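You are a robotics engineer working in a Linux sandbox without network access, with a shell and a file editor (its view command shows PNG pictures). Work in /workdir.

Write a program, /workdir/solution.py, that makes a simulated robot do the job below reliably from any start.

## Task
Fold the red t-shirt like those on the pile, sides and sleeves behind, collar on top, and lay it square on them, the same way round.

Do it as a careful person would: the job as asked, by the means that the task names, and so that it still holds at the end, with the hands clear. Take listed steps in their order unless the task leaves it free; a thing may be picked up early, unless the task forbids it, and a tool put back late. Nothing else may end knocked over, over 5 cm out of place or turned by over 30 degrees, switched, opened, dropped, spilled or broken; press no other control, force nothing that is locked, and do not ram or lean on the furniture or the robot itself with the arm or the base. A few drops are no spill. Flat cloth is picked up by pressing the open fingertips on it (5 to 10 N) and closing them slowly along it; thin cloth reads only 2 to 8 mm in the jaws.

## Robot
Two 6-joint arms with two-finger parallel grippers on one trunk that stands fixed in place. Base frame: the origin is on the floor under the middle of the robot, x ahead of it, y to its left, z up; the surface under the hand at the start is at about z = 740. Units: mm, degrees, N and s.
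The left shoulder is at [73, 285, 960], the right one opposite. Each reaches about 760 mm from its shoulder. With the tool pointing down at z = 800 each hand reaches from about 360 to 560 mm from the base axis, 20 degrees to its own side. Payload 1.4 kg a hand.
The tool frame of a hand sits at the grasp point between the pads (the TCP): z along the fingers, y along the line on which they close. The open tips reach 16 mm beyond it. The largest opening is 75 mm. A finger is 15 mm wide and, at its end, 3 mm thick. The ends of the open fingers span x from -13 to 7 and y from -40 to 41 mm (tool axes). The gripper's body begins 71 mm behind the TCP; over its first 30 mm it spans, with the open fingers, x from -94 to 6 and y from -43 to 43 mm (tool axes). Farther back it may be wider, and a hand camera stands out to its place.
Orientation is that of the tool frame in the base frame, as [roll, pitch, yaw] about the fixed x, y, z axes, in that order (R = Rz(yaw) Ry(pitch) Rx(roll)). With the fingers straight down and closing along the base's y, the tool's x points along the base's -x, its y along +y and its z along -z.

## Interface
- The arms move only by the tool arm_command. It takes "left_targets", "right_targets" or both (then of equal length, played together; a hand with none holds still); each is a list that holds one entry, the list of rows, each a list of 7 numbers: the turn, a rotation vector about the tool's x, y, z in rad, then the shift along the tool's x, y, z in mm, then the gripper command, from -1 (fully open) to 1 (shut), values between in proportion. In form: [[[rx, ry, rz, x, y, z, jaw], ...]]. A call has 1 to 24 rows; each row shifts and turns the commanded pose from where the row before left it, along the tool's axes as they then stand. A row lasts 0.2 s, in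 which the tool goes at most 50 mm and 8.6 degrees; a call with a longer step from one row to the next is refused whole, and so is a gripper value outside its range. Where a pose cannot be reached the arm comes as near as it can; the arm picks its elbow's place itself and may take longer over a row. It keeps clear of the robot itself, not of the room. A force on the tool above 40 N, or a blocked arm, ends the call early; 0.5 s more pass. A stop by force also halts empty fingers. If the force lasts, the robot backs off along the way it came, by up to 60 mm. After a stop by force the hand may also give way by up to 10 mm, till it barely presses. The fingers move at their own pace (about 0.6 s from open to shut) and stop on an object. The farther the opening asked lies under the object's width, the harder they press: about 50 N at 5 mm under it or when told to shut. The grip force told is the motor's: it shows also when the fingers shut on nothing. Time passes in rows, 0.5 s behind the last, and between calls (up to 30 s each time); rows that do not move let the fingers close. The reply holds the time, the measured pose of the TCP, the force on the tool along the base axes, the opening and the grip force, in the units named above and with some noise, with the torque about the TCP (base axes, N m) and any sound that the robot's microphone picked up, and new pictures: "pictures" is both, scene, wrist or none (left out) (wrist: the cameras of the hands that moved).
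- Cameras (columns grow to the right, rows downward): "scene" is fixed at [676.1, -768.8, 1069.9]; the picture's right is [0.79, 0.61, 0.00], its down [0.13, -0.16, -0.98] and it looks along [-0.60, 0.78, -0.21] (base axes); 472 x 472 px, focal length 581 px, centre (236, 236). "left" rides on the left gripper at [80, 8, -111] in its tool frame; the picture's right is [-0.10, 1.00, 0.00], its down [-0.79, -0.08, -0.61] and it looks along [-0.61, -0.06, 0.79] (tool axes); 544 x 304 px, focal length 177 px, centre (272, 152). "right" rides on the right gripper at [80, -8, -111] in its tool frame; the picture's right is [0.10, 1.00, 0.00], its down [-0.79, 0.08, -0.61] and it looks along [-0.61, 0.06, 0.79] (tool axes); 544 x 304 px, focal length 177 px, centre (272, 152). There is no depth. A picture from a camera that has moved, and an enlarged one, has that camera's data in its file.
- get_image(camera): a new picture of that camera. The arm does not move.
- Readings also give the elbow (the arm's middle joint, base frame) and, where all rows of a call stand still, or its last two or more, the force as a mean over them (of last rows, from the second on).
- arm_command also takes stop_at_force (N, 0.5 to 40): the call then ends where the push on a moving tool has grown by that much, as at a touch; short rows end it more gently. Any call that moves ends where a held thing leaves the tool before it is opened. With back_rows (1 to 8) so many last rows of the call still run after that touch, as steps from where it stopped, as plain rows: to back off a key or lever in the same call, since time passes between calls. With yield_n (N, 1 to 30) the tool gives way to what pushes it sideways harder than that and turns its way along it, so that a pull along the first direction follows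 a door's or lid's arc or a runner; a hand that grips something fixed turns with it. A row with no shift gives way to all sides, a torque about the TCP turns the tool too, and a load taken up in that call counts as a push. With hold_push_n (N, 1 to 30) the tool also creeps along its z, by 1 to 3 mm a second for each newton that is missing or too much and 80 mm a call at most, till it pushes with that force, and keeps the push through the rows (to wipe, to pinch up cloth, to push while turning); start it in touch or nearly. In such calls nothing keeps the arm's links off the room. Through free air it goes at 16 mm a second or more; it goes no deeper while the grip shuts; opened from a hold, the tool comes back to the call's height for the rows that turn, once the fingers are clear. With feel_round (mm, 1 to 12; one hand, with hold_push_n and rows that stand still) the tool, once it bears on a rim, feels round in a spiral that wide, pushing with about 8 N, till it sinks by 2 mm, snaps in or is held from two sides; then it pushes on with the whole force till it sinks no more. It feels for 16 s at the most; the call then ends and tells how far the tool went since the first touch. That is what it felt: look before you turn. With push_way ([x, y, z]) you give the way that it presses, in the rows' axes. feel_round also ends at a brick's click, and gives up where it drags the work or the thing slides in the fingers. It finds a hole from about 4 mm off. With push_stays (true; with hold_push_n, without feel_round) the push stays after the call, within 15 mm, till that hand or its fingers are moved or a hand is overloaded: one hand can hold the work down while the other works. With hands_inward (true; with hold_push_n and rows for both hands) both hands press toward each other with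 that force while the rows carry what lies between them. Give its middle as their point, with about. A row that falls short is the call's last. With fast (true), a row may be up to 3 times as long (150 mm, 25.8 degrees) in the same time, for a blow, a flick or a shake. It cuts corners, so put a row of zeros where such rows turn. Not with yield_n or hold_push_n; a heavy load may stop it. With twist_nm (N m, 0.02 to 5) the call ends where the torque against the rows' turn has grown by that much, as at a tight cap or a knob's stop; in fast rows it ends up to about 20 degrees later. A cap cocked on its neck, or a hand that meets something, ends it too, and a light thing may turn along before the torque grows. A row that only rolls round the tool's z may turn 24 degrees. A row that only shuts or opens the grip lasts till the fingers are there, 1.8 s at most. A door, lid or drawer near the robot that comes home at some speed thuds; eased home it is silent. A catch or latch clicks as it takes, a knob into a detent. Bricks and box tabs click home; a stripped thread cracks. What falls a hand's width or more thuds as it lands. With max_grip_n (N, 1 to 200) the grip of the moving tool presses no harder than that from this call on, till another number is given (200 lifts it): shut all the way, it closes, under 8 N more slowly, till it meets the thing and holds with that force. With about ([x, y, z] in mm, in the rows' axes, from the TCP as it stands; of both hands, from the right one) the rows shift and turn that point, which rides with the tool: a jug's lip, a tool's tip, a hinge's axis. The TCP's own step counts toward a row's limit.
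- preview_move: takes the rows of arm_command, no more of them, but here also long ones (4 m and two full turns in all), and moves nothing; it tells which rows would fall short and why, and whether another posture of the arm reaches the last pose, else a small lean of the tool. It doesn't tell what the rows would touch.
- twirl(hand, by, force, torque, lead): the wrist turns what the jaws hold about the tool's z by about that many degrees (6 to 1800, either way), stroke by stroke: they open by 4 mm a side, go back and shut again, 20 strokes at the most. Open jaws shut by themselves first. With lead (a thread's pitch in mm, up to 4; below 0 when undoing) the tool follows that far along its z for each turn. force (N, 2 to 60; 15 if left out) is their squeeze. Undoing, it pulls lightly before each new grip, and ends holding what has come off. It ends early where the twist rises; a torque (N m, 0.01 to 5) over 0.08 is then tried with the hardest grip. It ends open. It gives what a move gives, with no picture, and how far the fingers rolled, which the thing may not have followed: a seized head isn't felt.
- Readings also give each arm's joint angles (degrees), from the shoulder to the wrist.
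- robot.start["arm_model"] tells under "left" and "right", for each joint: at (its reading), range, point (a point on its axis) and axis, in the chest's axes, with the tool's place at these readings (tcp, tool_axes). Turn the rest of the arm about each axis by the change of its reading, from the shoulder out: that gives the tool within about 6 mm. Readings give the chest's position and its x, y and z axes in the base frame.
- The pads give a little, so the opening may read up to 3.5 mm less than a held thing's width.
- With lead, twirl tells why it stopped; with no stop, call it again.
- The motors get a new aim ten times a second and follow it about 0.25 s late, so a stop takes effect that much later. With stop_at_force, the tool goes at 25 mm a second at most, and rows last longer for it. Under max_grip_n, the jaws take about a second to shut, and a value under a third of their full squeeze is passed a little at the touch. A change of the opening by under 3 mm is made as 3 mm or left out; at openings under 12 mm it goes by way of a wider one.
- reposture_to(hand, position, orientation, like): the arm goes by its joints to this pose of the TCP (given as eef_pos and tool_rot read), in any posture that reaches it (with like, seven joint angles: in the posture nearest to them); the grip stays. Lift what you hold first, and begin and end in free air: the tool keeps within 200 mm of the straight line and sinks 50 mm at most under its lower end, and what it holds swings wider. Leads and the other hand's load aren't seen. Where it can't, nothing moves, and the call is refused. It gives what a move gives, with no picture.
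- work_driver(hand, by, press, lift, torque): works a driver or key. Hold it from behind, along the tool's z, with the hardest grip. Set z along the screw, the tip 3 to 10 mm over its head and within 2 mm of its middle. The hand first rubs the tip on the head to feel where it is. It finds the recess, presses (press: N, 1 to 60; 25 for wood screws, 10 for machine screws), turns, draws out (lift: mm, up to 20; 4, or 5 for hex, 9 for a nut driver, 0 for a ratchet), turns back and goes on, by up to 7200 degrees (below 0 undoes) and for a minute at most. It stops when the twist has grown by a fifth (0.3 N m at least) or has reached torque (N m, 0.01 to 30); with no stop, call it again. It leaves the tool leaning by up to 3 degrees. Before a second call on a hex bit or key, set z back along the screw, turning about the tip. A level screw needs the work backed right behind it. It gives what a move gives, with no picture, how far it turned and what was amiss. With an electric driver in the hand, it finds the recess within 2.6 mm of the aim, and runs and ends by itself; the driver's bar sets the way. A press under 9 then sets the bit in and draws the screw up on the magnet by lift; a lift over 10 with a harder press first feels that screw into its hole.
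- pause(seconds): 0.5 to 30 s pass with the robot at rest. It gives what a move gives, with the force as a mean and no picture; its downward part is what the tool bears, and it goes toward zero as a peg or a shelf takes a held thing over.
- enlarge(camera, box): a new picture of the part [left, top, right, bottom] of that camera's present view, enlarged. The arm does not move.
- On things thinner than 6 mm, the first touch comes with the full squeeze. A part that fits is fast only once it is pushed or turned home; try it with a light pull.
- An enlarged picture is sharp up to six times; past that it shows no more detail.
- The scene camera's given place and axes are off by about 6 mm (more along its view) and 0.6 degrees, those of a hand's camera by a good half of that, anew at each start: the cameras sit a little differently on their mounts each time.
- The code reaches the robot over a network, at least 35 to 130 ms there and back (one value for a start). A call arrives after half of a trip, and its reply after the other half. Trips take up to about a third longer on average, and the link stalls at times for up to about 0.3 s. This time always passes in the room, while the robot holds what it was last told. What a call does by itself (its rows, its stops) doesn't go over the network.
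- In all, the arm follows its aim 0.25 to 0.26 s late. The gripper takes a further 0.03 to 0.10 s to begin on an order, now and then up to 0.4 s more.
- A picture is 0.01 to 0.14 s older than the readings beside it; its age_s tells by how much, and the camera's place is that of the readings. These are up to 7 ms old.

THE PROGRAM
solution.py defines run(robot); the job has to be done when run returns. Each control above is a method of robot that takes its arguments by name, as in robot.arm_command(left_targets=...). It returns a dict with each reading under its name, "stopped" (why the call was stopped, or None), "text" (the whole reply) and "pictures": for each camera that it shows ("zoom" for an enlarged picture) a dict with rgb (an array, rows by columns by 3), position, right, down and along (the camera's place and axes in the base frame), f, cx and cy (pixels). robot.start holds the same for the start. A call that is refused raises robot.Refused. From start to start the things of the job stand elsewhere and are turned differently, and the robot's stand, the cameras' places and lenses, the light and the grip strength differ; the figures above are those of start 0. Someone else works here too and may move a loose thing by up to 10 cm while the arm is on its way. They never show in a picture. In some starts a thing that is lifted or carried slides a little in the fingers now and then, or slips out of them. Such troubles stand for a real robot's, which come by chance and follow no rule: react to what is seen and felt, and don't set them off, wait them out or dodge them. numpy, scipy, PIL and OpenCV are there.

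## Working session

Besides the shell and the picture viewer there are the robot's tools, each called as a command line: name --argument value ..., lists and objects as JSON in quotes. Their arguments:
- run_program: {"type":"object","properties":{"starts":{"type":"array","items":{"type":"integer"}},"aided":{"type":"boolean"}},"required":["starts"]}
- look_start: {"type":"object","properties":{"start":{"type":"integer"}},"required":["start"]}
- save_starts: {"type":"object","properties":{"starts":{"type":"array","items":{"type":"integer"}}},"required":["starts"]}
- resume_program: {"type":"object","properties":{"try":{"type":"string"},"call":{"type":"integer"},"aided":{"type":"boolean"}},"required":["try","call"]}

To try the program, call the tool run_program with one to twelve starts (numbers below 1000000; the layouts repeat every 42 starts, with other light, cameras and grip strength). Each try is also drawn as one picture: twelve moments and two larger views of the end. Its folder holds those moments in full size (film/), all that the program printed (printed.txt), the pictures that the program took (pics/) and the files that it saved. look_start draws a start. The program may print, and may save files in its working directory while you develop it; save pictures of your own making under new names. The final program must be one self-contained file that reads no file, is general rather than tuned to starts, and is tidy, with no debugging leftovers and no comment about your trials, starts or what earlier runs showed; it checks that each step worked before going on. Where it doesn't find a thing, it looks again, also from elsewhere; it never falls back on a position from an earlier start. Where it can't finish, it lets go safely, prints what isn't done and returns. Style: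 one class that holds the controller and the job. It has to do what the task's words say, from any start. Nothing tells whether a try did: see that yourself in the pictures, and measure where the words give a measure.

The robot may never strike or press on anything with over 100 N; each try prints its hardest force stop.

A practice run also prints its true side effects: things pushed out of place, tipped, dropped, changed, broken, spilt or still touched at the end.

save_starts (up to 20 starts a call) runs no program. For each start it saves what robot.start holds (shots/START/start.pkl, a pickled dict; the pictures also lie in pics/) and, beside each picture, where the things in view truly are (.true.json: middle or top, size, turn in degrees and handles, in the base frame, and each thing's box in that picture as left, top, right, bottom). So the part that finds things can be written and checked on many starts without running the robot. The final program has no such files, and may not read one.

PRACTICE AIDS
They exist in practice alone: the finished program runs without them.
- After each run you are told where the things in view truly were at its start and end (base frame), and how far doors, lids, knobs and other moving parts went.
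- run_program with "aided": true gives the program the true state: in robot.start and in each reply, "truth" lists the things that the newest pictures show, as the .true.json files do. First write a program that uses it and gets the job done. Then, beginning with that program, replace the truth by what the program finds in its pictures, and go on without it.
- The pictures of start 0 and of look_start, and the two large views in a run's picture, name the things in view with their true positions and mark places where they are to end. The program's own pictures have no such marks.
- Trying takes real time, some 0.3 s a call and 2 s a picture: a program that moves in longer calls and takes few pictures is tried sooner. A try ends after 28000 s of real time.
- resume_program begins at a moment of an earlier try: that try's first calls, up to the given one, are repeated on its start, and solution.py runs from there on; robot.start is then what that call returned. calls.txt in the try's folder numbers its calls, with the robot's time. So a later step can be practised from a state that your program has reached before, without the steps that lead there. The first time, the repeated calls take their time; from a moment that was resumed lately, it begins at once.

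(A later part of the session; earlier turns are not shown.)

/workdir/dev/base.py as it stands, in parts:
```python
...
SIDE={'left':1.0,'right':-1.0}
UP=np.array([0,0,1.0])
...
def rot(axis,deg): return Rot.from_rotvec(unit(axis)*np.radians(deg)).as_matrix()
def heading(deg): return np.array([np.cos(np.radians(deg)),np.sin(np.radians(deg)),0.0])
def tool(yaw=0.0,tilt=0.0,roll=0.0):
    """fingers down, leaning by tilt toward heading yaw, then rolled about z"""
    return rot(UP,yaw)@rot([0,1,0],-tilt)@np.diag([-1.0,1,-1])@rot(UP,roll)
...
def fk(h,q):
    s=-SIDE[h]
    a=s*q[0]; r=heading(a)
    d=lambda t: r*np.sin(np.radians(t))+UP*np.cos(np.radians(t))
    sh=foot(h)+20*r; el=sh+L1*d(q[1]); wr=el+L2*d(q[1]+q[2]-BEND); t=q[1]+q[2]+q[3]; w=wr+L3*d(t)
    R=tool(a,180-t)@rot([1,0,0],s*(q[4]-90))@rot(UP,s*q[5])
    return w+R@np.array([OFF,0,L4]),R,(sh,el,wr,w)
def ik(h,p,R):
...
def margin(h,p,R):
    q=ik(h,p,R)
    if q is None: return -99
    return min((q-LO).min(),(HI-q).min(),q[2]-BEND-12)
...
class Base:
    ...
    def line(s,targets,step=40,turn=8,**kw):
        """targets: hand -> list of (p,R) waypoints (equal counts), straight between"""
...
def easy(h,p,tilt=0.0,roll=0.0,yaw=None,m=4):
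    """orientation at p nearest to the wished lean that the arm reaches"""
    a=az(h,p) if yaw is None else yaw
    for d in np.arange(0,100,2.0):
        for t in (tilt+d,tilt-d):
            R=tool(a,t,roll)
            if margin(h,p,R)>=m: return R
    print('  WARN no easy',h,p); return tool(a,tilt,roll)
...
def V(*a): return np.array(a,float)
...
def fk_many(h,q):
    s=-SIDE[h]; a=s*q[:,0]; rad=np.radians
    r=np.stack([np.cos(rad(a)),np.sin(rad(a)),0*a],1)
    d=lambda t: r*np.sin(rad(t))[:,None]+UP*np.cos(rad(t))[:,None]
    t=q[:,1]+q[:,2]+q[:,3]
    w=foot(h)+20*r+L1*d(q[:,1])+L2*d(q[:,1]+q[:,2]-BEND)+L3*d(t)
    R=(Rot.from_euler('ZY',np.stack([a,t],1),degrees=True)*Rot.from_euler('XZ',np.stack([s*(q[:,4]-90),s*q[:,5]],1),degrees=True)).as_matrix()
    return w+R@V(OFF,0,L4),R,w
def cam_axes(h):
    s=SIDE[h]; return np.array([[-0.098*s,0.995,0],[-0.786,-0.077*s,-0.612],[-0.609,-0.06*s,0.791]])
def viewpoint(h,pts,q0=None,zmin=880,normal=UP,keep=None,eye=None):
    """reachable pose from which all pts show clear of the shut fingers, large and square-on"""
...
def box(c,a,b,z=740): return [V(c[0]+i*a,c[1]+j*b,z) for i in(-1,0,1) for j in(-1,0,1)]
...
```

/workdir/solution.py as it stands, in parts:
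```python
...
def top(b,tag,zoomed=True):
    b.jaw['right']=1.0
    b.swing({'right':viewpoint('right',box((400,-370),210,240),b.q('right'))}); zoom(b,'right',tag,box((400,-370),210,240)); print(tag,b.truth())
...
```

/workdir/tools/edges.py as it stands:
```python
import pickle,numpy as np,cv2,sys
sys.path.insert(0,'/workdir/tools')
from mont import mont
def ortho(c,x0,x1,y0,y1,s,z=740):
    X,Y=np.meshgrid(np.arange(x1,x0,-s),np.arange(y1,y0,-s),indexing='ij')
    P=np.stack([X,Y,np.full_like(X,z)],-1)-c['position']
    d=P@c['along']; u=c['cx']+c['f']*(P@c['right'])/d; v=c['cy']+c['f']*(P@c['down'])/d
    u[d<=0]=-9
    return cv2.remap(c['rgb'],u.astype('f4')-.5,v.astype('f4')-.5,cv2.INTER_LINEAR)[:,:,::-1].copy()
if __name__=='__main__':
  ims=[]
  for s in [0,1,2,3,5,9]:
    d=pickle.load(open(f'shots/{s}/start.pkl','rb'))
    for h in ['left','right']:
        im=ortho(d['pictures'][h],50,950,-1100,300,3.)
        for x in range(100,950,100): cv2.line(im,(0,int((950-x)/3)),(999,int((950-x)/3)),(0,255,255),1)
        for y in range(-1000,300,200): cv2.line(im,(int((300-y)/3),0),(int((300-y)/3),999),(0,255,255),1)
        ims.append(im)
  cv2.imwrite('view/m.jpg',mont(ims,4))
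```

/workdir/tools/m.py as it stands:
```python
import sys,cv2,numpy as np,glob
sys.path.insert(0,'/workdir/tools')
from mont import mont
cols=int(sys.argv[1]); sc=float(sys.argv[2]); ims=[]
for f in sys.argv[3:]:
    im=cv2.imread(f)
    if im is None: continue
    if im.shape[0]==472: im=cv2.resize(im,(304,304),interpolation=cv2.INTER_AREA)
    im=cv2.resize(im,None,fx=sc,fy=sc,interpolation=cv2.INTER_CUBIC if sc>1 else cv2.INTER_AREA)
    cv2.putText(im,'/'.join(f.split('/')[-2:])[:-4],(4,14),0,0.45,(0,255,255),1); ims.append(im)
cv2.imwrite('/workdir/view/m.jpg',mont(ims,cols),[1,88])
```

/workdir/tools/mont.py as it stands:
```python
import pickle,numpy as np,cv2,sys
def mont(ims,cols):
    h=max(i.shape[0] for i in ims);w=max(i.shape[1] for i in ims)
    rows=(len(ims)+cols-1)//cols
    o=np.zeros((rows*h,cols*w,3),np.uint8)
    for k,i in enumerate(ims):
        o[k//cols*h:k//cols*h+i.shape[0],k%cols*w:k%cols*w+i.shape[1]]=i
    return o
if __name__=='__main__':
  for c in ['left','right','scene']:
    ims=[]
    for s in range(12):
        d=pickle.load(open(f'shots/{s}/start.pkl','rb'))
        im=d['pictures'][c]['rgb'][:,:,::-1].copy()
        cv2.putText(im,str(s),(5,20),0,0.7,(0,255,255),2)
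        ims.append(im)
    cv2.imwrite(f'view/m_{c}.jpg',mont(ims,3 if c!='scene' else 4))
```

View /workdir/view/m.jpg

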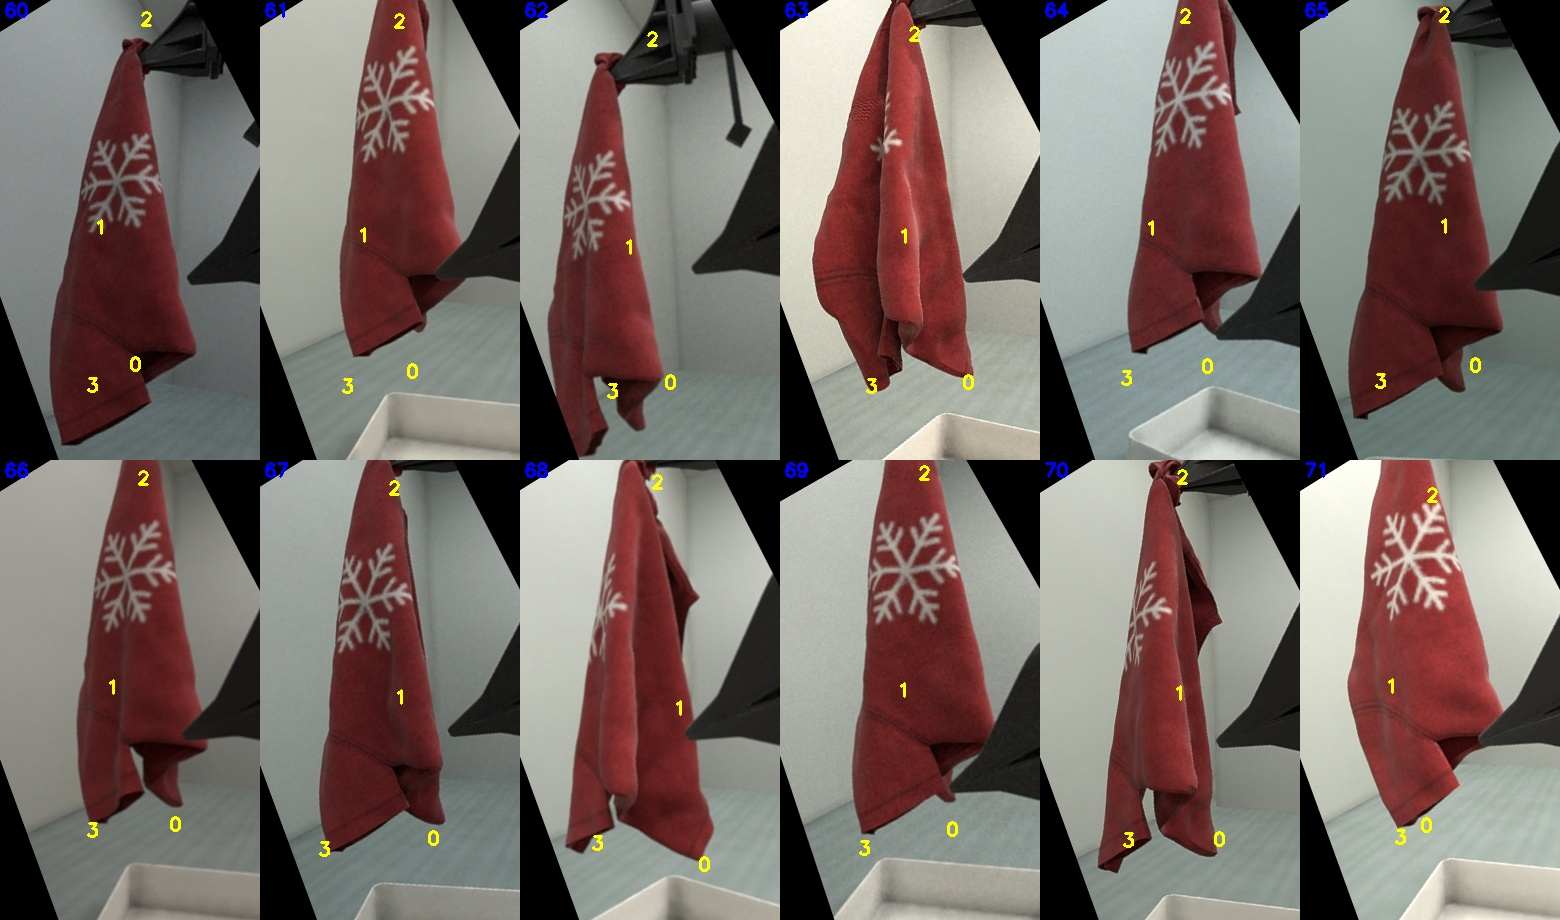

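```bash
cd /workdir; cat > tools/cal3.py <<'E'
import sys; sys.path.insert(0,'/workdir/dev')
from base import *
from scipy.optimize import least_squares
res=pickle.load(open('/tmp/cal.pkl','rb'))
loc=np.array([(0,0),(0,-40),(0,40),(-40,0),(40,0)],float)
def Q(h,st): return np.delete(np.array(st[h+'_joint angles'],float),2)
def cam(h,c,dq,dm,dr,sh,k):
    q=Q(h,c['state'])
    p0,R0,_=fk(h,q); p1,R1,_=fk(h,q+dq); A=np.array([c['right'],c['down'],c['along']])
    return p0+k*(p1-p0)+sh+R1@(R0.T@(c['position']-p0)+dm),(R1@Rot.from_rotvec(np.radians(dr)).as_matrix()@R0.T@A.T).T
for k,ws in ((1,20),(0.5,20),(0,20),(.3,.01)):
  print('k',k,ws)
  for (s,h),L in res.items():
    def r(x):
        out=[]
        for f,c,T,uv,W in L:
            u=heading(T['yaw']+90+x[15]); v=np.cross(UP,u); P=V(*T['centre'][:2],782)+(loc[:,:1]*(1+x[16]/100)-53)*u+(loc[:,1:]*(1+x[17]/100))*v
            p,A=cam(h,c,x[:6],x[6:9],x[9:12],x[12:15],k); X=(P-p)@A.T
            out.append((177*X[:,:2]/X[:,2:]+[272,152]-uv).ravel()/.7)
        w=np.r_[np.full(6,3),np.full(3,4),np.full(3,.4),np.full(3,ws),1,5,5]
        return np.r_[np.concatenate(out),x/w]
    o=least_squares(r,np.zeros(18)); e=o.fun[:-18]*.7; x=o.x
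    st=pickle.load(open(f'runs/010_start{s}/a0.pkl','rb'))['state']; q0=Q(h,st)
    qw=ik(h,V(400,100*SIDE[h],760),tool(-30*SIDE[h],5))
    print(s,h[0],'rms %.2f'%e.std(),x[:6],x[6:9],'shift',x[12:15],'d0',k*(fk(h,q0+x[:6])[0]-fk(h,q0)[0]),'dw',k*(fk(h,qw+x[:6])[0]-fk(h,qw)[0]),x[15:])
E
python3 tools/cal3.py
```

```text
k 1 20
56 l rms 0.37 [ 0.6  0.4 -0.  -1.1  0.6  0.4] [ 5.2  0.  -7.6] shift [-4.3 -0.2  6.3] d0 [ 1.  -5.3 -3. ] dw [ 1.6 -4.3 -2.7] [0.  4.3 3.7]
56 r rms 0.36 [ 0.4  0.7 -0.1  0.7  1.9 -1.4] [-0.8 -0.8  2.6] shift [ 2.   1.4 10.5] d0 [-3.1 -4.3 -1.4] dw [-2.4 -6.  -4.1] [-0.   4.3  5. ]
57 l rms 0.40 [ 1.1  0.7  0.2  3.2  0.8 -5.6] [ 3.2  1.3 -4.9] shift [16.5  1.2  2. ] d0 [-13.6   2.   -0.1] dw [-15.    7.9  -2.9] [0.4 4.2 4. ]
57 r rms 0.24 [ 0.5 -0.7 -0.1  2.3  2.5 -1.8] [ 1.2 -1.4 -3.9] shift [3.5 9.5 4.3] d0 [-10.4  -4.7   4.7] dw [-3.2 -7.9  5.8] [0. 0. 3.]
58 l rms 0.41 [-0.1  0.5 -0.3  2.8 -0.2 -3. ] [ 2.5 -2.2  2.7] shift [10.  -4.7  2.4] d0 [-10.2   2.3   1.5] dw [-8.7  8.1 -0.9] [0.1 4.2 2.1]
58 r rms 0.33 [ 0.6  0.5 -0.1  2.4  2.6 -0.7] [-1.5  0.3 -1.5] shift [7.6 1.  3.3] d0 [-9.3 -5.5  0.8] dw [-7.4 -9.4 -1.7] [-0.1  5.3  5.4]
59 l rms 0.46 [ 0.5  0.3  0.7 -1.9 -1.4  3.1] [ 0.7 -0.6 -0.4] shift [-1.6  7.7  9.1] d0 [ -2.8 -11.6  -4.2] dw [ -2.8 -10.3  -4.6] [0.1 4.6 3.3]
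59 r rms 0.33 [-0.3  0.5  0.   0.1  0.   0.3] [ 3.1 -0.3 -0.2] shift [-2.5 -1.3  8.3] d0 [-0.9 -1.2 -2.4] dw [-0.8 -2.8 -3.3] [0.  3.8 5.3]
k 0.5 20
56 l rms 0.38 [ 0.1  1.  -0.3 -1.4  0.8  0.5] [ 5.4  0.3 -7.8] shift [-7.2 -4.   6.2] d0 [ 3.1 -2.5 -3. ] dw [ 2.5 -0.5 -2.9] [0.6 4.2 3.5]
56 r rms 0.41 [ 1.1  0.6  0.3  0.5  2.1 -1.2] [ 0.9 -0.8  1.5] shift [ 4.6 -0.7  8.5] d0 [-1.5 -1.  -1.1] dw [-2.6 -1.4 -2.2] [0.4 4.3 5. ]
57 l rms 0.39 [ 1.6 -1.7  3.5  1.8  0.6 -5.5] [ 3.5  3.  -3.6] shift [14.7  6.1  4.8] d0 [-11.3  -0.2  -2.2] dw [-12.    4.5   0.4] [-0.   5.4  5.4]
57 r rms 0.26 [ 0.4 -2.6  1.7  2.3  2.8 -2.2] [ 0.4 -1.3 -5.1] shift [4.5 6.7 6.2] d0 [-9.5 -2.1  2. ] dw [-3.6 -6.3  6.4] [0.4 0.1 2.2]
58 l rms 0.46 [-0.1  0.5  0.3  2.6 -0.3 -3.2] [ 3.9 -1.   2.4] shift [ 9.6 -2.   3.7] d0 [-6.   1.  -0.4] dw [-5.9  4.7 -1.4] [-0.1  4.7  2.4]
58 r rms 0.41 [ 1.3 -0.9  2.5  1.1  2.9 -0.6] [ 0.8 -1.4 -4.1] shift [10.  -1.9  4.2] d0 [-7.7 -1.7 -2.1] dw [-7.7 -4.8 -0.5] [0.4 6.1 6.1]
59 l rms 0.50 [-1.1  2.3  1.1 -3.8 -1.3  2.8] [ 1.3 -2.2 -0.7] shift [-8.7 -2.  13.8] d0 [  5.6  -5.2 -10.1] dw [ 0.5  0.6 -9.9] [1.5 4.4 3. ]
59 r rms 0.33 [-0.2  1.  -0.  -0.3  0.1  0.2] [ 3.2 -0.2  0.1] shift [-2.1 -1.8  8.6] d0 [ 0.4 -1.  -2.6] dw [-0.6 -1.4 -3.4] [0.2 3.7 5.1]
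k 0 20
56 l rms 0.47 [-0.1 -0.4 -0.4 -0.4  1.   0.4] [ 5.8  0.7 -7.7] shift [-6.  -5.6  4.3] d0 [ 0. -0.  0.] dw [0. 0. 0.] [0.8 4.4 3.5]
56 r rms 0.50 [ 1.1  0.4  0.4  0.4  2.5 -1. ] [ 3.3 -0.9 -0.1] shift [3.6 0.1 6. ] d0 [-0. -0. -0.] dw [-0. -0. -0.] [0.1 4.5 5.1]
57 l rms 0.75 [ 1.8  1.3  1.3  1.3  0.8 -5.3] [ 3.7  5.1 -3. ] shift [ 4.6 10.2  1.6] d0 [-0. -0. -0.] dw [-0.  0. -0.] [0.1 5.6 5.4]
57 r rms 0.35 [ 0.1  0.5  0.5  0.5  2.7 -3.4] [ 3.4 -3.2 -8.3] shift [ 2.8 -7.3  7.8] d0 [-0. -0. -0.] dw [-0. -0. -0.] [1.9 3.  3.9]
58 l rms 0.58 [-0.1  1.3  1.3  1.3 -0.8 -3.5] [ 6.4 -1.2  1.9] shift [8.9 1.8 2.4] d0 [-0.  0. -0.] dw [-0.  0. -0.] [-0.4  5.4  2.8]
58 r rms 0.74 [1.7 1.1 1.1 1.1 3.9 0.5] [  7.3  -0.6 -11.4] shift [ 6.9 -2.  -1.4] d0 [-0. -0. -0.] dw [-0. -0. -0.] [-0.2  6.7  6.2]
59 l rms 0.70 [-0.6 -0.4 -0.4 -0.4 -1.7  3. ] [ 0.7 -4.2 -0.9] shift [-4.1 -0.6  4.2] d0 [ 0. -0.  0.] dw [ 0. -0.  0.] [1.1 4.1 3.2]
59 r rms 0.35 [ 0.1  0.1  0.1  0.1 -0.   0.4] [ 3.9  0.8 -0.1] shift [-1.  -3.8  6.7] d0 [-0.  0. -0.] dw [-0. -0. -0.] [0.4 4.  5.5]
k 0.3 0.01
56 l rms 0.74 [ 1.7  1.6 -2.8  0.6  0.4  1.3] [ 6.  -0.9 -8.3] shift [-0. -0.  0.] d0 [-1.  -3.8  0.3] dw [ 1.  -4.6 -0.3] [-0.5  3.4  2.9]
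56 r rms 0.66 [ 0.8  1.2 -5.9  5.6  2.7 -0.5] [ 4.   0.4 -0. ] shift [0. 0. 0.] d0 [-0.1 -1.5  6.6] dw [3.2 1.  4.3] [-0.3  4.5  5.2]
57 l rms 0.69 [-0.7 -3.2  3.2  3.1  1.7 -6.1] [ 6.1 12.  -5.1] shift [0. 0. 0.] d0 [-8.3  3.6  1.1] dw [-4.   7.2  3.7] [1.8 6.5 6.2]
57 r rms 0.33 [-0.  -3.4 -1.4  5.9  2.8 -2.8] [  0.4  -4.  -12. ] shift [0. 0. 0.] d0 [-6.7 -1.6  6. ] dw [ 0.4 -3.4  8.9] [0.9 3.6 4.5]
58 l rms 0.79 [-1.9 -1.  -1.3  4.8 -0.5 -4.5] [4.4 7.6 5.6] shift [ 0. -0.  0.] d0 [-4.6  2.9  3.7] dw [0.  5.2 3.8] [0.  5.8 4.8]
58 r rms 0.77 [ 0.1 -1.9  0.4  3.7  3.5 -0.7] [ 0.4 -4.5  1.1] shift [ 0. -0.  0.] d0 [-5.6 -2.8  2.7] dw [-1.7 -4.4  4. ] [-0.6  5.7  5.5]
59 l rms 0.74 [-0.1 -0.5  0.6 -1.1 -2.1  3.4] [-0.3 -5.  -3. ] shift [-0.  0.  0.] d0 [-0.9 -2.4  0.6] dw [-0.7 -2.5  0.4] [0.9 3.5 2.5]
59 r rms 0.47 [-0.1  0.9 -3.4  3.3  0.1  0.3] [4.  1.4 0.4] shift [-0. -0.  0.] d0 [-0.1 -0.1  3.2] dw [1.5 0.7 1.9] [0.2 2.6 4. ]
```

```bash
cd /workdir
python3 - <<'E'
import pickle,numpy as np,cv2,sys
sys.path.insert(0,'tools'); from mont import mont
from edges import ortho
ims=[]
for s in (60,63,66,68):
    c=pickle.load(open(f'runs/011_start{s}/t0z.pkl','rb')); T=[t for t in c['state']['truth'] if t['name']=='red t-shirt'][0]
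    print(c['position'].round(),c['along'].round(2),c['state']['right_joint angles'])
    im=ortho(c,150,620,-780,-40,1.0,745)
    for i,p in enumerate(T['own_corners']+[T['neck']]): cv2.circle(im,(int(-40-p[1]),int(620-p[0])),4,(0,255,255),1)
    for x in range(200,620,100): cv2.line(im,(0,620-x),(20,620-x),(0,255,255),1)
    ims.append(im)
cv2.imwrite('view/m.jpg',mont(ims,2))
import json
ys=[]
for n in range(42):
    T=[t for c in('left','right') for t in json.load(open(f'shots/{n}/pics/000_{c}.true.json'))['things'] if t['name'].startswith('folded') and t['centre'][2]>760][0]; ys.append((int(T['centre'][1]),int(T['centre'][0]),int(T['yaw']+90)))
print(sorted(ys))
sys.path.insert(0,'dev'); from base import *
for r in (130,150,170,190,210): print(r,[round(margin('right',V(60+r,-300,z),tool(0,t))) for z,t in((756,0),(756,-10),(830,0),(830,-10),(900,0))])
E
```

```text
[ 172. -486. 1100.] [ 0.23 -0.   -0.97] [-93.1, -11.7, 0.0, 140.3, 57.4, 38.9, 87.1]
[ 165. -489. 1119.] [ 0.22 -0.01 -0.98] [-95.4, -12.9, 0.0, 136.1, 64.0, 40.1, 85.3]
[ 170. -487. 1099.] [ 0.24  0.   -0.97] [-93.4, -11.4, 0.0, 140.3, 57.7, 39.0, 86.5]
[ 162. -508. 1055.] [ 0.31  0.12 -0.94] [-93.0, 9.1, 0.0, 137.0, 56.6, 36.2, 72.7]
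[(-70, 364, 6), (-64, 343, 5), (-51, 359, 5), (-45, 359, 2), (-44, 346, -3), (-44, 362, -6), (-43, 364, 7), (-36, 362, 7), (-35, 357, 12), (-31, 349, -2), (-30, 358, 1), (-29, 360, -6), (-28, 349, 4), (-27, 356, -3), (-21, 347, 6), (-21, 360, 9), (-21, 368, 4), (-20, 350, -2), (-18, 347, 4), (-17, 361, 0), (-16, 354, -5), (-16, 372, 4), (-13, 355, -6), (-13, 361, 3), (-12, 357, 9), (-10, 359, 6), (-9, 358, -3), (-9, 362, -4), (-8, 347, -2), (-8, 357, -10), (-7, 348, 5), (-7, 354, -6), (-3, 369, 1), (0, 361, -1), (2, 338, 0), (2, 347, 5), (2, 352, -3), (3, 346, 2), (4, 350, -2), (5, 368, 1), (11, 340, -1), (11, 359, 1)]
130 [17, 26, 24, 31, 27]
150 [21, 31, 28, 36, 29]
170 [26, 36, 32, 40, 30]
190 [31, 41, 37, 41, 31]
210 [36, 46, 41, 39, 31]
```

View /workdir/view/m.jpg

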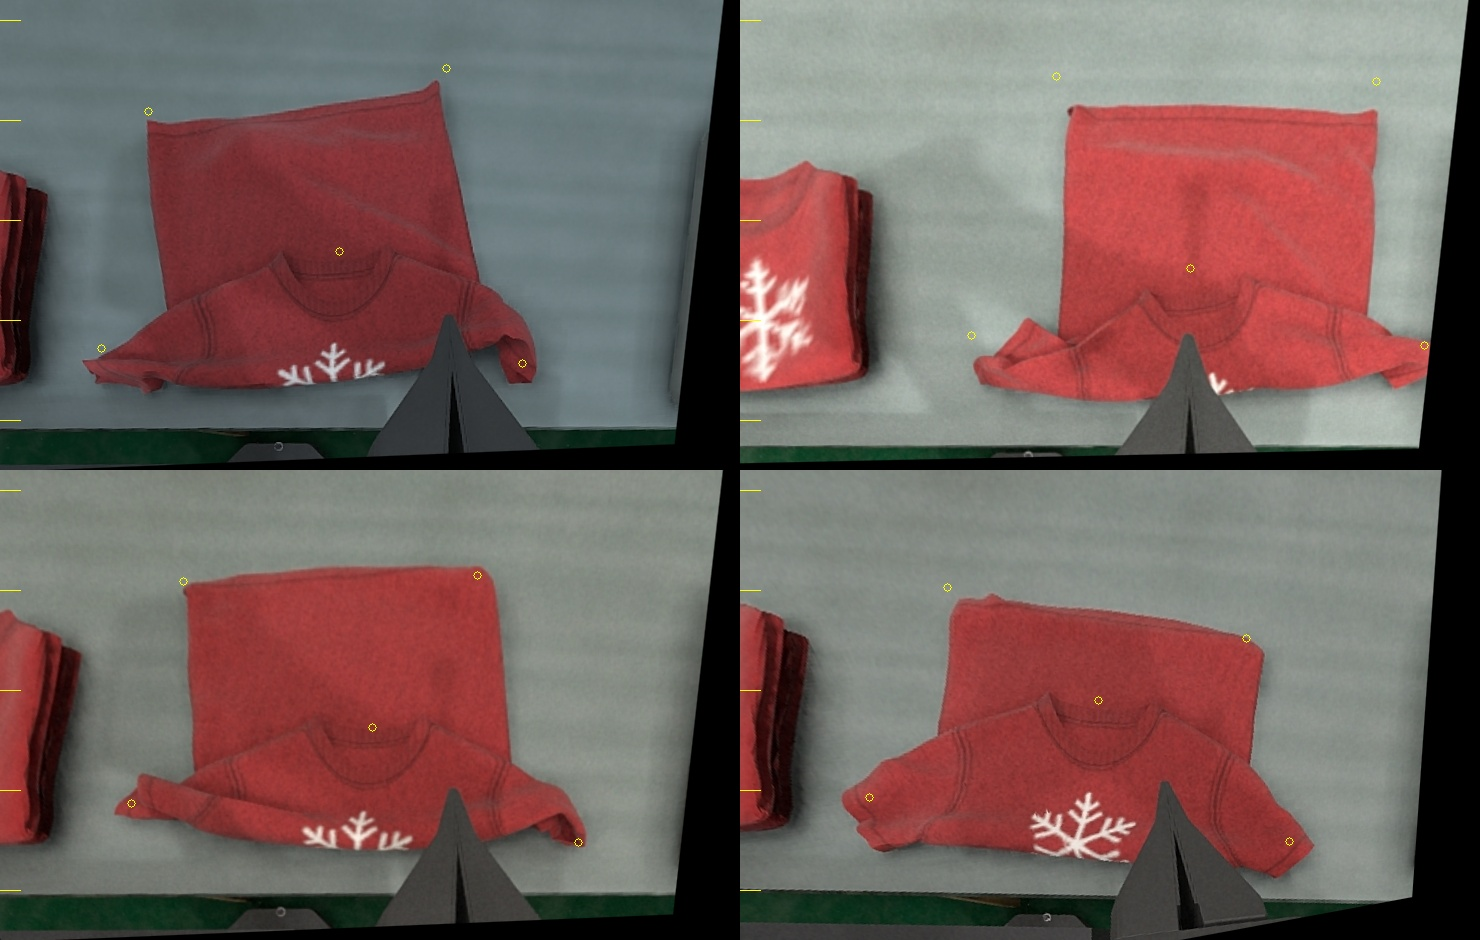

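```bash
cd /workdir
grep -v "^[0-9]" runs/011_start63/trace.txt | cut -c1-330 | sort | uniq -c | sort -rn | head -12; cut -c1-150 runs/011_start63/calls.txt | sed -n 6,12p;  grep -v "^[0-9]" runs/011_start69/trace.txt | cut -c1-330 | tail -2; awk '/^[0-9]/{print $1,$3,$4,$7}' runs/011_start60/trace.txt | tr '\n' ';'; python3 -c "
import pickle; d=pickle.load(open('shots/3/start.pkl','rb')); print(d.keys()); print(d['chest position'],d['arm_model']['right'])"
```

```text
6 6.9 s arm_command
7 8.5 s arm_command
8 15.7 s arm_command
9 16.6 s arm_command
10 20.4 s arm_command
11 23.9 s arm_command
12 24.0 s get_image
1 0.0 (+0.0) (+1);2 0.0 (+0.0) (+1);3 3.5 (+3.5) (+7);4 3.5 (+0.0) (+1);5 3.5 (+0.0) (+1);6 7.0 (+3.5) (+7);7 8.5 (+1.5) (+22);8 10.7 (+2.2) (+81);9 14.6 (+3.9) (+114);10 17.9 (+3.3) (+63);11 17.9 (+0.0) (+1);12 17.9 (+0.0) (+2);13 17.9 (+0.0) (+2);14 20.5 (+2.6) (+26);15 20.5 (+0.0) (+2);16 21.8 (+1.3) (+14);17 21.8 (+0.0) (+1);18 23.8 (+2.0) (+21);19 25.5 (+1.7) (+28);20 26.6 (+1.1) (+27);21 29.4 (+2.8) (+66);22 30.9 (+1.5) (+44);23 31.9 (+1.0) (+24);24 35.6 (+3.7) (+71);25 37.1 (+1.5) (+24);26 41.9 (+4.8) (+78);27 41.9 (+0.0) (+2);28 41.9 (+0.0) (+2);29 41.9 (+0.0) (+2);30 44.8 (+2.9) (+41);31 44.8 (+0.0) (+3);32 46.1 (+1.3) (+21);33 46.1 (+0.0) (+2);34 47.3 (+1.2) (+25);35 49.8 (+2.5) (+79);36 53.9 (+4.1) (+104);37 53.9 (+0.0) (+2);38 53.9 (+0.0) (+2);39 53.9 (+0.0) (+3);40 57.9 (+4.0) (+83);41 60.0 (+2.1) (+28);42 62.2 (+2.2) (+4);43 66.6 (+4.4) (+6);44 66.6 (+0.0) (+1);45 66.6 (+0.0) (+1);dict_keys(['stopped', 'text', 'time', 'left_eef_pos', 'left_tool_rot', 'left_contact_force', 'left_torque', 'left_opening', 'left_grip_force', 'left_joint angles', 'left_elbow', 'right_eef_pos', 'right_tool_rot', 'right_contact_force', 'right_torque', 'right_opening', 'right_grip_force',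 'right_joint angles', 'right_elbow', 'chest position', 'chest axes', 'pictures', 'arm_model'])
[0.1, -0.1, 960.0] {'at': [3.28, -3.03, 0.0, 106.31, 77.38, 89.79, 3.32], 'range': [[-148.0, 173.0], [-88.0, 118.0], [0.0, 0.0], [2.0, 175.0], [-88.0, 88.0], [2.0, 178.0], [-118.0, 118.0]], 'point': [[60.0, -300.0, -40.9], [80.0, -298.8, 0.0], [80.0, -298.8, 0.0], [66.0, -299.6, 263.6], [317.9, -285.2, 265.8], [356.4, -283.0, 191.3], [316.6, -285.2, 156.5]], 'axis': [[0.0, 0.0, 1.0], [-0.0572, 0.9984, 0.0], [0.0, 0.0, 0.0], [-0.0572, 0.9984, 0.0], [-0.0572, 0.9984, 0.0], [-0.9983, -0.0572, 0.0114], [-0.0116, 0.0031, -0.9999]], 'slides': [False, False, False, False, False, False, False], 'tcp': [271.1, -284.7, 26.0], 'tool_axes': [[-0.9999, 0.0006, 0.0116], [0.0007, 1.0, 0.0031], [-0.0116, 0.0031, -0.9999]]}
```

```bash
cd /workdir; python3 tools/m.py 4 0.85 runs/011_start6{0,1,2,3,4,5,6,8}/bz.png runs/011_start60/{a0,a0l}.png runs/011_start63/{a0,a0l}.png runs/011_start60/{g1,g2,s_left,s_right}.png
```

```text
(no output)
```

View /workdir/view/m.jpg

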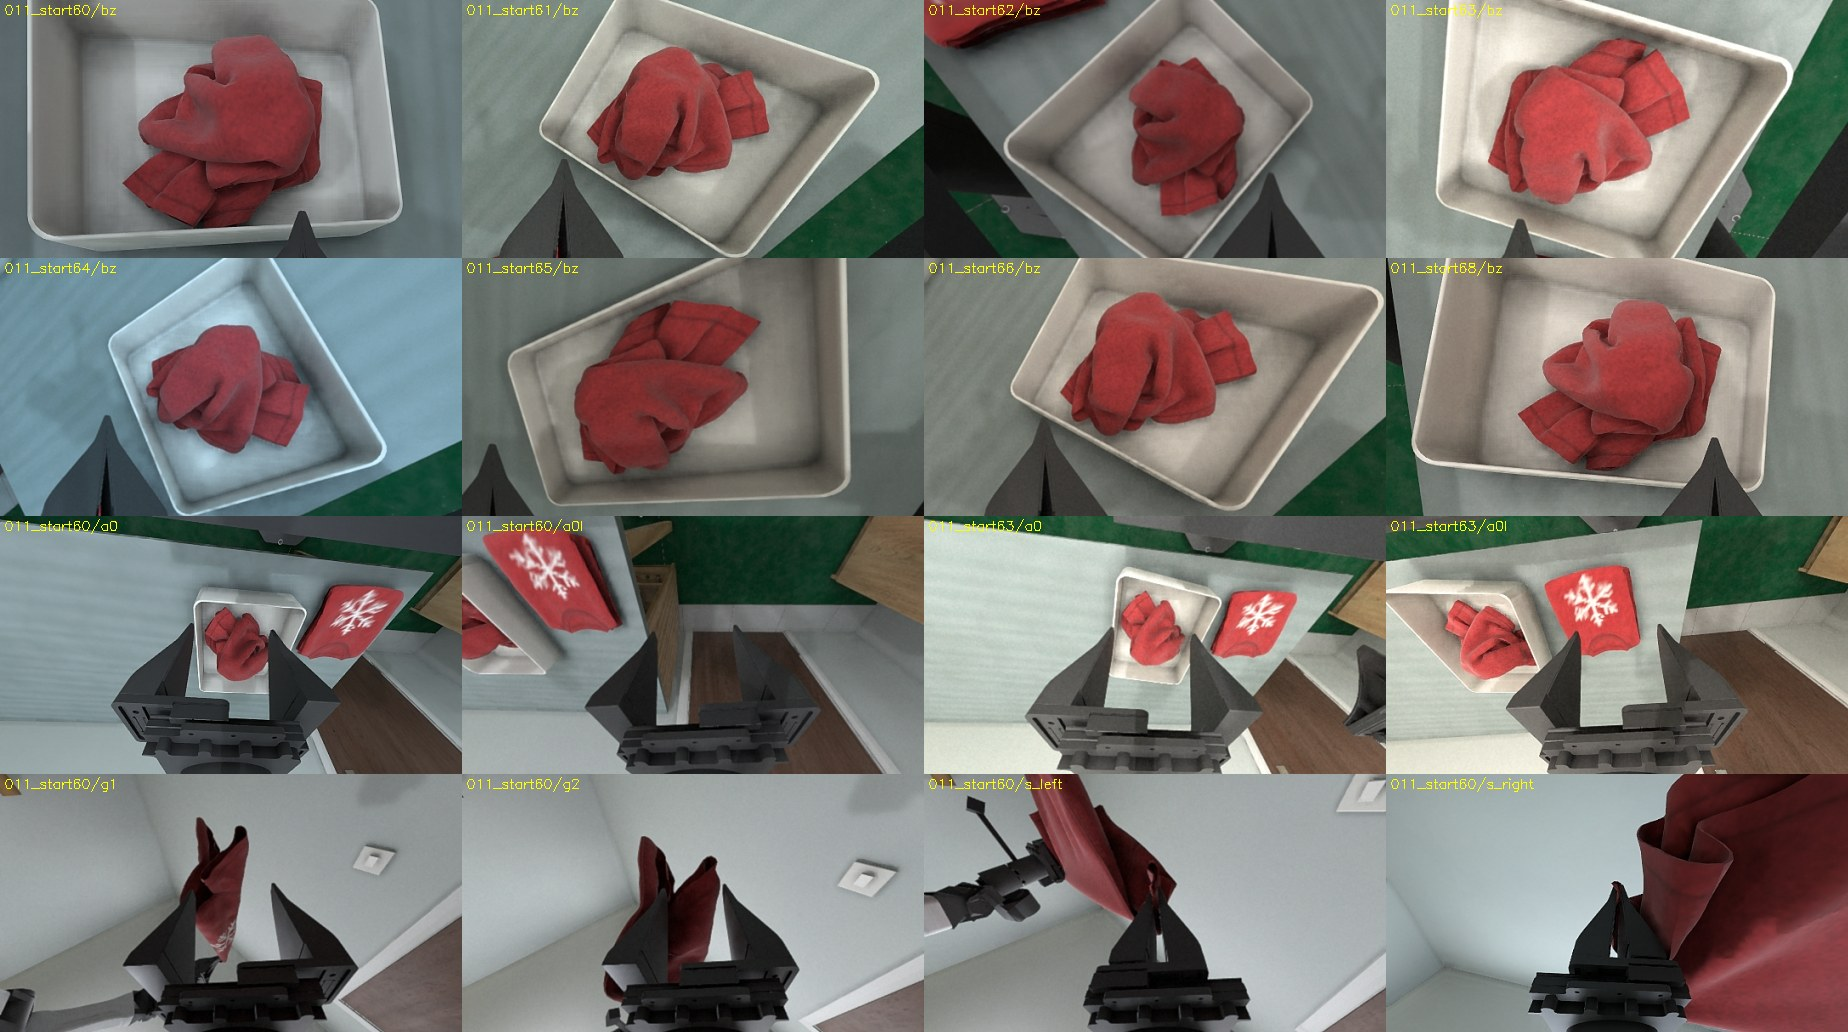

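```bash
cd /workdir; cat > tools/calviews.py <<'E'
import sys; sys.path.insert(0,'/workdir/dev')
from base import *
F=V(302,-22,778); loc=np.array([(0,0,0),(0,-40,0),(0,40,0),(-40,0,0),(40,0,0)],float)
sig=np.r_[.6,.6,.6,2.5,2.5,2.5,3.5,3.5,3.5,.35,.35,.35,4,4,4,100,100,100,2]
def cam(h,q,x):
    qn=ik(h,V(350,200*SIDE[h],850),tool(0,0))
    p,R,_=fk_many(h,q+x[:6]); p=p-(fk(h,qn+x[:6])[0]-fk(h,qn)[0])+x[12:15]
    return p+R@(V(80,8*SIDE[h],-110)+x[6:9]),R@Rot.from_rotvec(np.radians(x[9:12])).as_matrix()@cam_axes(h).T,p,R
def px(h,q,x,P):
    c,A,_,_=cam(h,q,x); X=np.einsum('npi,nij->npj',P[None]-c[:,None],A); return 177*X[...,:2]/np.maximum(X[...,2:],1)
def jac(f):
    f0=f(np.zeros(19)); return np.stack([(f(np.eye(19)[i]*.01)-f0)/.01 for i in range(19)],-1)
rng=np.random.default_rng(1)
for h in SIDE:
    s=SIDE[h]
    q=rng.uniform([-40,-30,40,0,40,-110],[80,70,160,82,140,110],(400000,6)).round()
    c,A,p,R=cam(h,q,np.zeros(19)); ok=(p[:,2]>915)&(c[:,2]>930)&(p[:,0]>190)&(c[:,0]>170)&(p[:,1]*s>-110)&(p[:,0]<600)
    d=np.linalg.norm(c-F,axis=1); ok&=((c[:,2]-F[2])/d>.62)&(d<480); q=q[ok]
    uv=px(h,q,np.zeros(19),np.array(box(F,80,105,778))); u,v=uv[...,0],uv[...,1]
    free=np.minimum(np.minimum(268-abs(u),v+150),np.minimum(70-v,np.maximum(-28-v,0.85*(abs(u)-0.65*(v+28))))).min(1); q=q[free>6]; print(h,len(q))
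    def obs(x):
        w=px(h,q,x,F+x[15:18]+loc@rot(UP,x[18]).T); m=w.mean(1,keepdims=True)
        return np.concatenate([m/.5,(w-m)/.5],1).reshape(len(q),-1)
    J=jac(obs); I=np.einsum('nki,nkj->nij',J,J)
    if h=='right':
        qv=ik(h,*viewpoint(h,box((420,-350),210,240)))[None]; T=np.array(box((420,-350),190,190,745))
    else:
        qv=ik(h,*viewpoint(h,box((355,-20),150,150,780)))[None]; T=np.array(box((355,-20),110,100,780))
    print('view',qv)
    qt=np.array([ik(h,t,easy(h,t,0)) for t in T]); uv0=px(h,qv,np.zeros(19),T)[0]
    def tgt(x):
        c,A,_,_=cam(h,qv,x); D=np.c_[uv0/177,np.ones(len(T))]@A[0].T; W=c+D*((T[:,2:]-c[0,2])/D[:,2:]); _,_,p,R=cam(h,qt,x)
        return (W-p)[:,:2].ravel()
    G=jac(tgt); H0=np.diag(1/sig**2); cost=lambda H: np.sqrt(np.einsum('ki,...ij,kj->...',G,np.linalg.inv(H),G)/len(G))
    print('prior',cost(H0)); ch=[]
    for n in range(7): ch.append(int(np.argmin(cost(H0+I[ch].sum(0)+I)))); print(n,round(float(cost(H0+I[ch].sum(0))),2),end='; ')
    for it in range(2):
        for k in range(7): r=ch[:k]+ch[k+1:]; ch[k]=int(np.argmin(cost(H0+I[r].sum(0)+I+0)+100*(np.abs(q[:,None]-q[r][None]).max(2).min(1)<25)))
    H=H0+I[ch].sum(0); print('final',cost(H),np.sqrt(np.diag(np.linalg.inv(H))))
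    import itertools
    cur=np.array([30,10,90,80,90,30.])
    best=min(itertools.permutations(ch),key=lambda o:sum(np.abs(a-b).max() for a,b in zip([cur]+[q[i] for i in o],[q[i] for i in o])))
    for i in best: print(q[i].astype(int).tolist(),fk(h,q[i])[0],px(h,q[i][None],np.zeros(19),F[None])[0,0])
    for a,b in zip(best,best[1:]):
        c,_,p,_=cam(h,np.linspace(q[a],q[b],20),np.zeros(19)); print(int(min(p[:,2].min(),c[:,2].min())),int(min(p[:,0].min(),c[:,0].min())),end=' | ')
    print()
E
python3 -W ignore tools/calviews.py
```

```text
left 1767
view [[32.8 11.3 71.1 63.6 63.  90.9]]
prior 16.41161427560898
0 8.29; 1 3.63; 2 2.42; 3 1.94; 4 1.63; 5 1.45; 6 1.35; final 1.2345039812004517 [0.6 0.4 0.4 0.3 0.1 0.4 0.9 1.4 1.  0.2 0.2 0.3 4.  4.  4.  4.6 4.1 4.1 0.6]
[27, 25, 99, 81, 75, 51] [246.2 119.7 919. ] [-118.4  -13.7]
[34, -3, 89, 51, 66, 86] [ 319.9   -5.3 1146.3] [130.1 -61. ]
[53, -5, 92, 39, 91, 106] [ 293.8  -75.7 1163.8] [163.1 -24.8]
[11, -14, 111, 82, 57, 100] [ 249.4  133.8 1056.1] [-34.9 -77.2]
[-26, 1, 146, 76, 41, 65] [207.8 203.2 951.9] [-60.6 -82.6]
[64, 10, 117, 25, 128, -21] [318.1  33.  928.6] [-97.8 -32.9]
[77, 11, 114, 76, 134, -100] [260.1  85.5 972.3] [138.2 -32.3]
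918 221 | 1146 181 | 1055 181 | 951 207 | 850 157 | 928 232 | 
right 1724
view [[-90.2  -3.6 140.4  57.8  37.   83. ]]
prior 30.893161944772903
0 14.22; 1 6.56; 2 4.76; 3 4.02; 4 3.65; 5 3.49; 6 3.35; final 3.2735544784069024 [0.6 0.4 0.3 0.3 0.1 0.4 1.  1.2 1.  0.2 0.2 0.3 4.  4.  4.  4.4 4.1 4.2 0.6]
[23, 50, 65, 71, 42, 48] [393.   -0.5 923.4] [-96.4 -47.6]
[55, 28, 53, 79, 94, 104] [ 304.   102.5 1066. ] [-87.5 -40.7]
[-30, -5, 136, 27, 41, 108] [ 388.3 -312.8  972.1] [-162.1  -80.7]
[10, -6, 138, 69, 40, 107] [ 203.9 -117.7  959.7] [121.8 -54.5]
[-38, -1, 137, 81, 51, 54] [ 219.7 -256.8  960.4] [ 36.7 -96.8]
[74, -1, 132, 63, 124, -90] [ 238.1 -148.8  926.7] [-131.6  -38.4]
[37, 53, 41, 73, 78, -94] [494.5  17.  922.8] [118.6  -0. ]
923 218 | 972 218 | 954 203 | 958 203 | 896 121 | 922 238 | 
```

```bash
cd /workdir; for s in 60 63 65 66 68; do awk '/^[0-9]/ && ($1==9||$1==10||$1==11||$1==14||$1==16||$1==17){print $3, $0}' runs/011_start$s/trace.txt | python3 -c "
import sys,re
o=''
for l in sys.stdin:
    m=re.search(r'\((\[\[.*\]\]),',l)
    if m: C=eval(m.group(1)); o+=l.split()[0]+str([int(x) for x in C[3]])+str([int(x) for x in C[0]])+'  '
print(o)"; done; python3 tools/m.py 4 0.8 runs/011_start6{1,2,3,4,5,6,7,8}/g1.png runs/011_start6{1,2,3,8}/g2.png
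```

```text
14.6[499, -134, 974][500, -230, 966]  17.9[489, -142, 973][488, -241, 968]  17.9[490, -143, 973][488, -242, 968]  20.5[491, -141, 973][485, -240, 967]  21.8[501, -147, 973][493, -247, 969]  21.8[501, -147, 973][493, -248, 969]  
16.6[491, -303, 745][413, -268, 745]  20.4[511, -157, 967][415, -211, 958]  23.9[498, -164, 966][414, -229, 960]  23.9[500, -158, 966][420, -229, 959]  26.7[499, -163, 966][416, -229, 960]  28.1[505, -174, 966][418, -220, 958]  
13.9[498, -108, 985][442, -217, 972]  17.4[491, -128, 982][438, -235, 975]  17.4[492, -125, 982][437, -232, 974]  20.1[492, -128, 982][436, -235, 975]  21.5[500, -133, 981][434, -235, 975]  21.5[500, -134, 981][434, -236, 975]  
16.7[501, -156, 981][467, -234, 972]  20.1[500, -165, 979][440, -244, 973]  20.1[502, -165, 980][439, -243, 973]  22.8[499, -162, 979][441, -242, 973]  24.1[499, -161, 981][438, -249, 974]  24.1[499, -160, 981][436, -247, 973]  
17.7[522, -277, 745][450, -232, 745]  21.7[532, -160, 959][414, -182, 950]  25.2[535, -176, 957][416, -195, 949]  25.2[530, -185, 957][412, -187, 949]  28.0[534, -176, 957][415, -190, 949]  29.4[553, -206, 961][444, -181, 946]  
```

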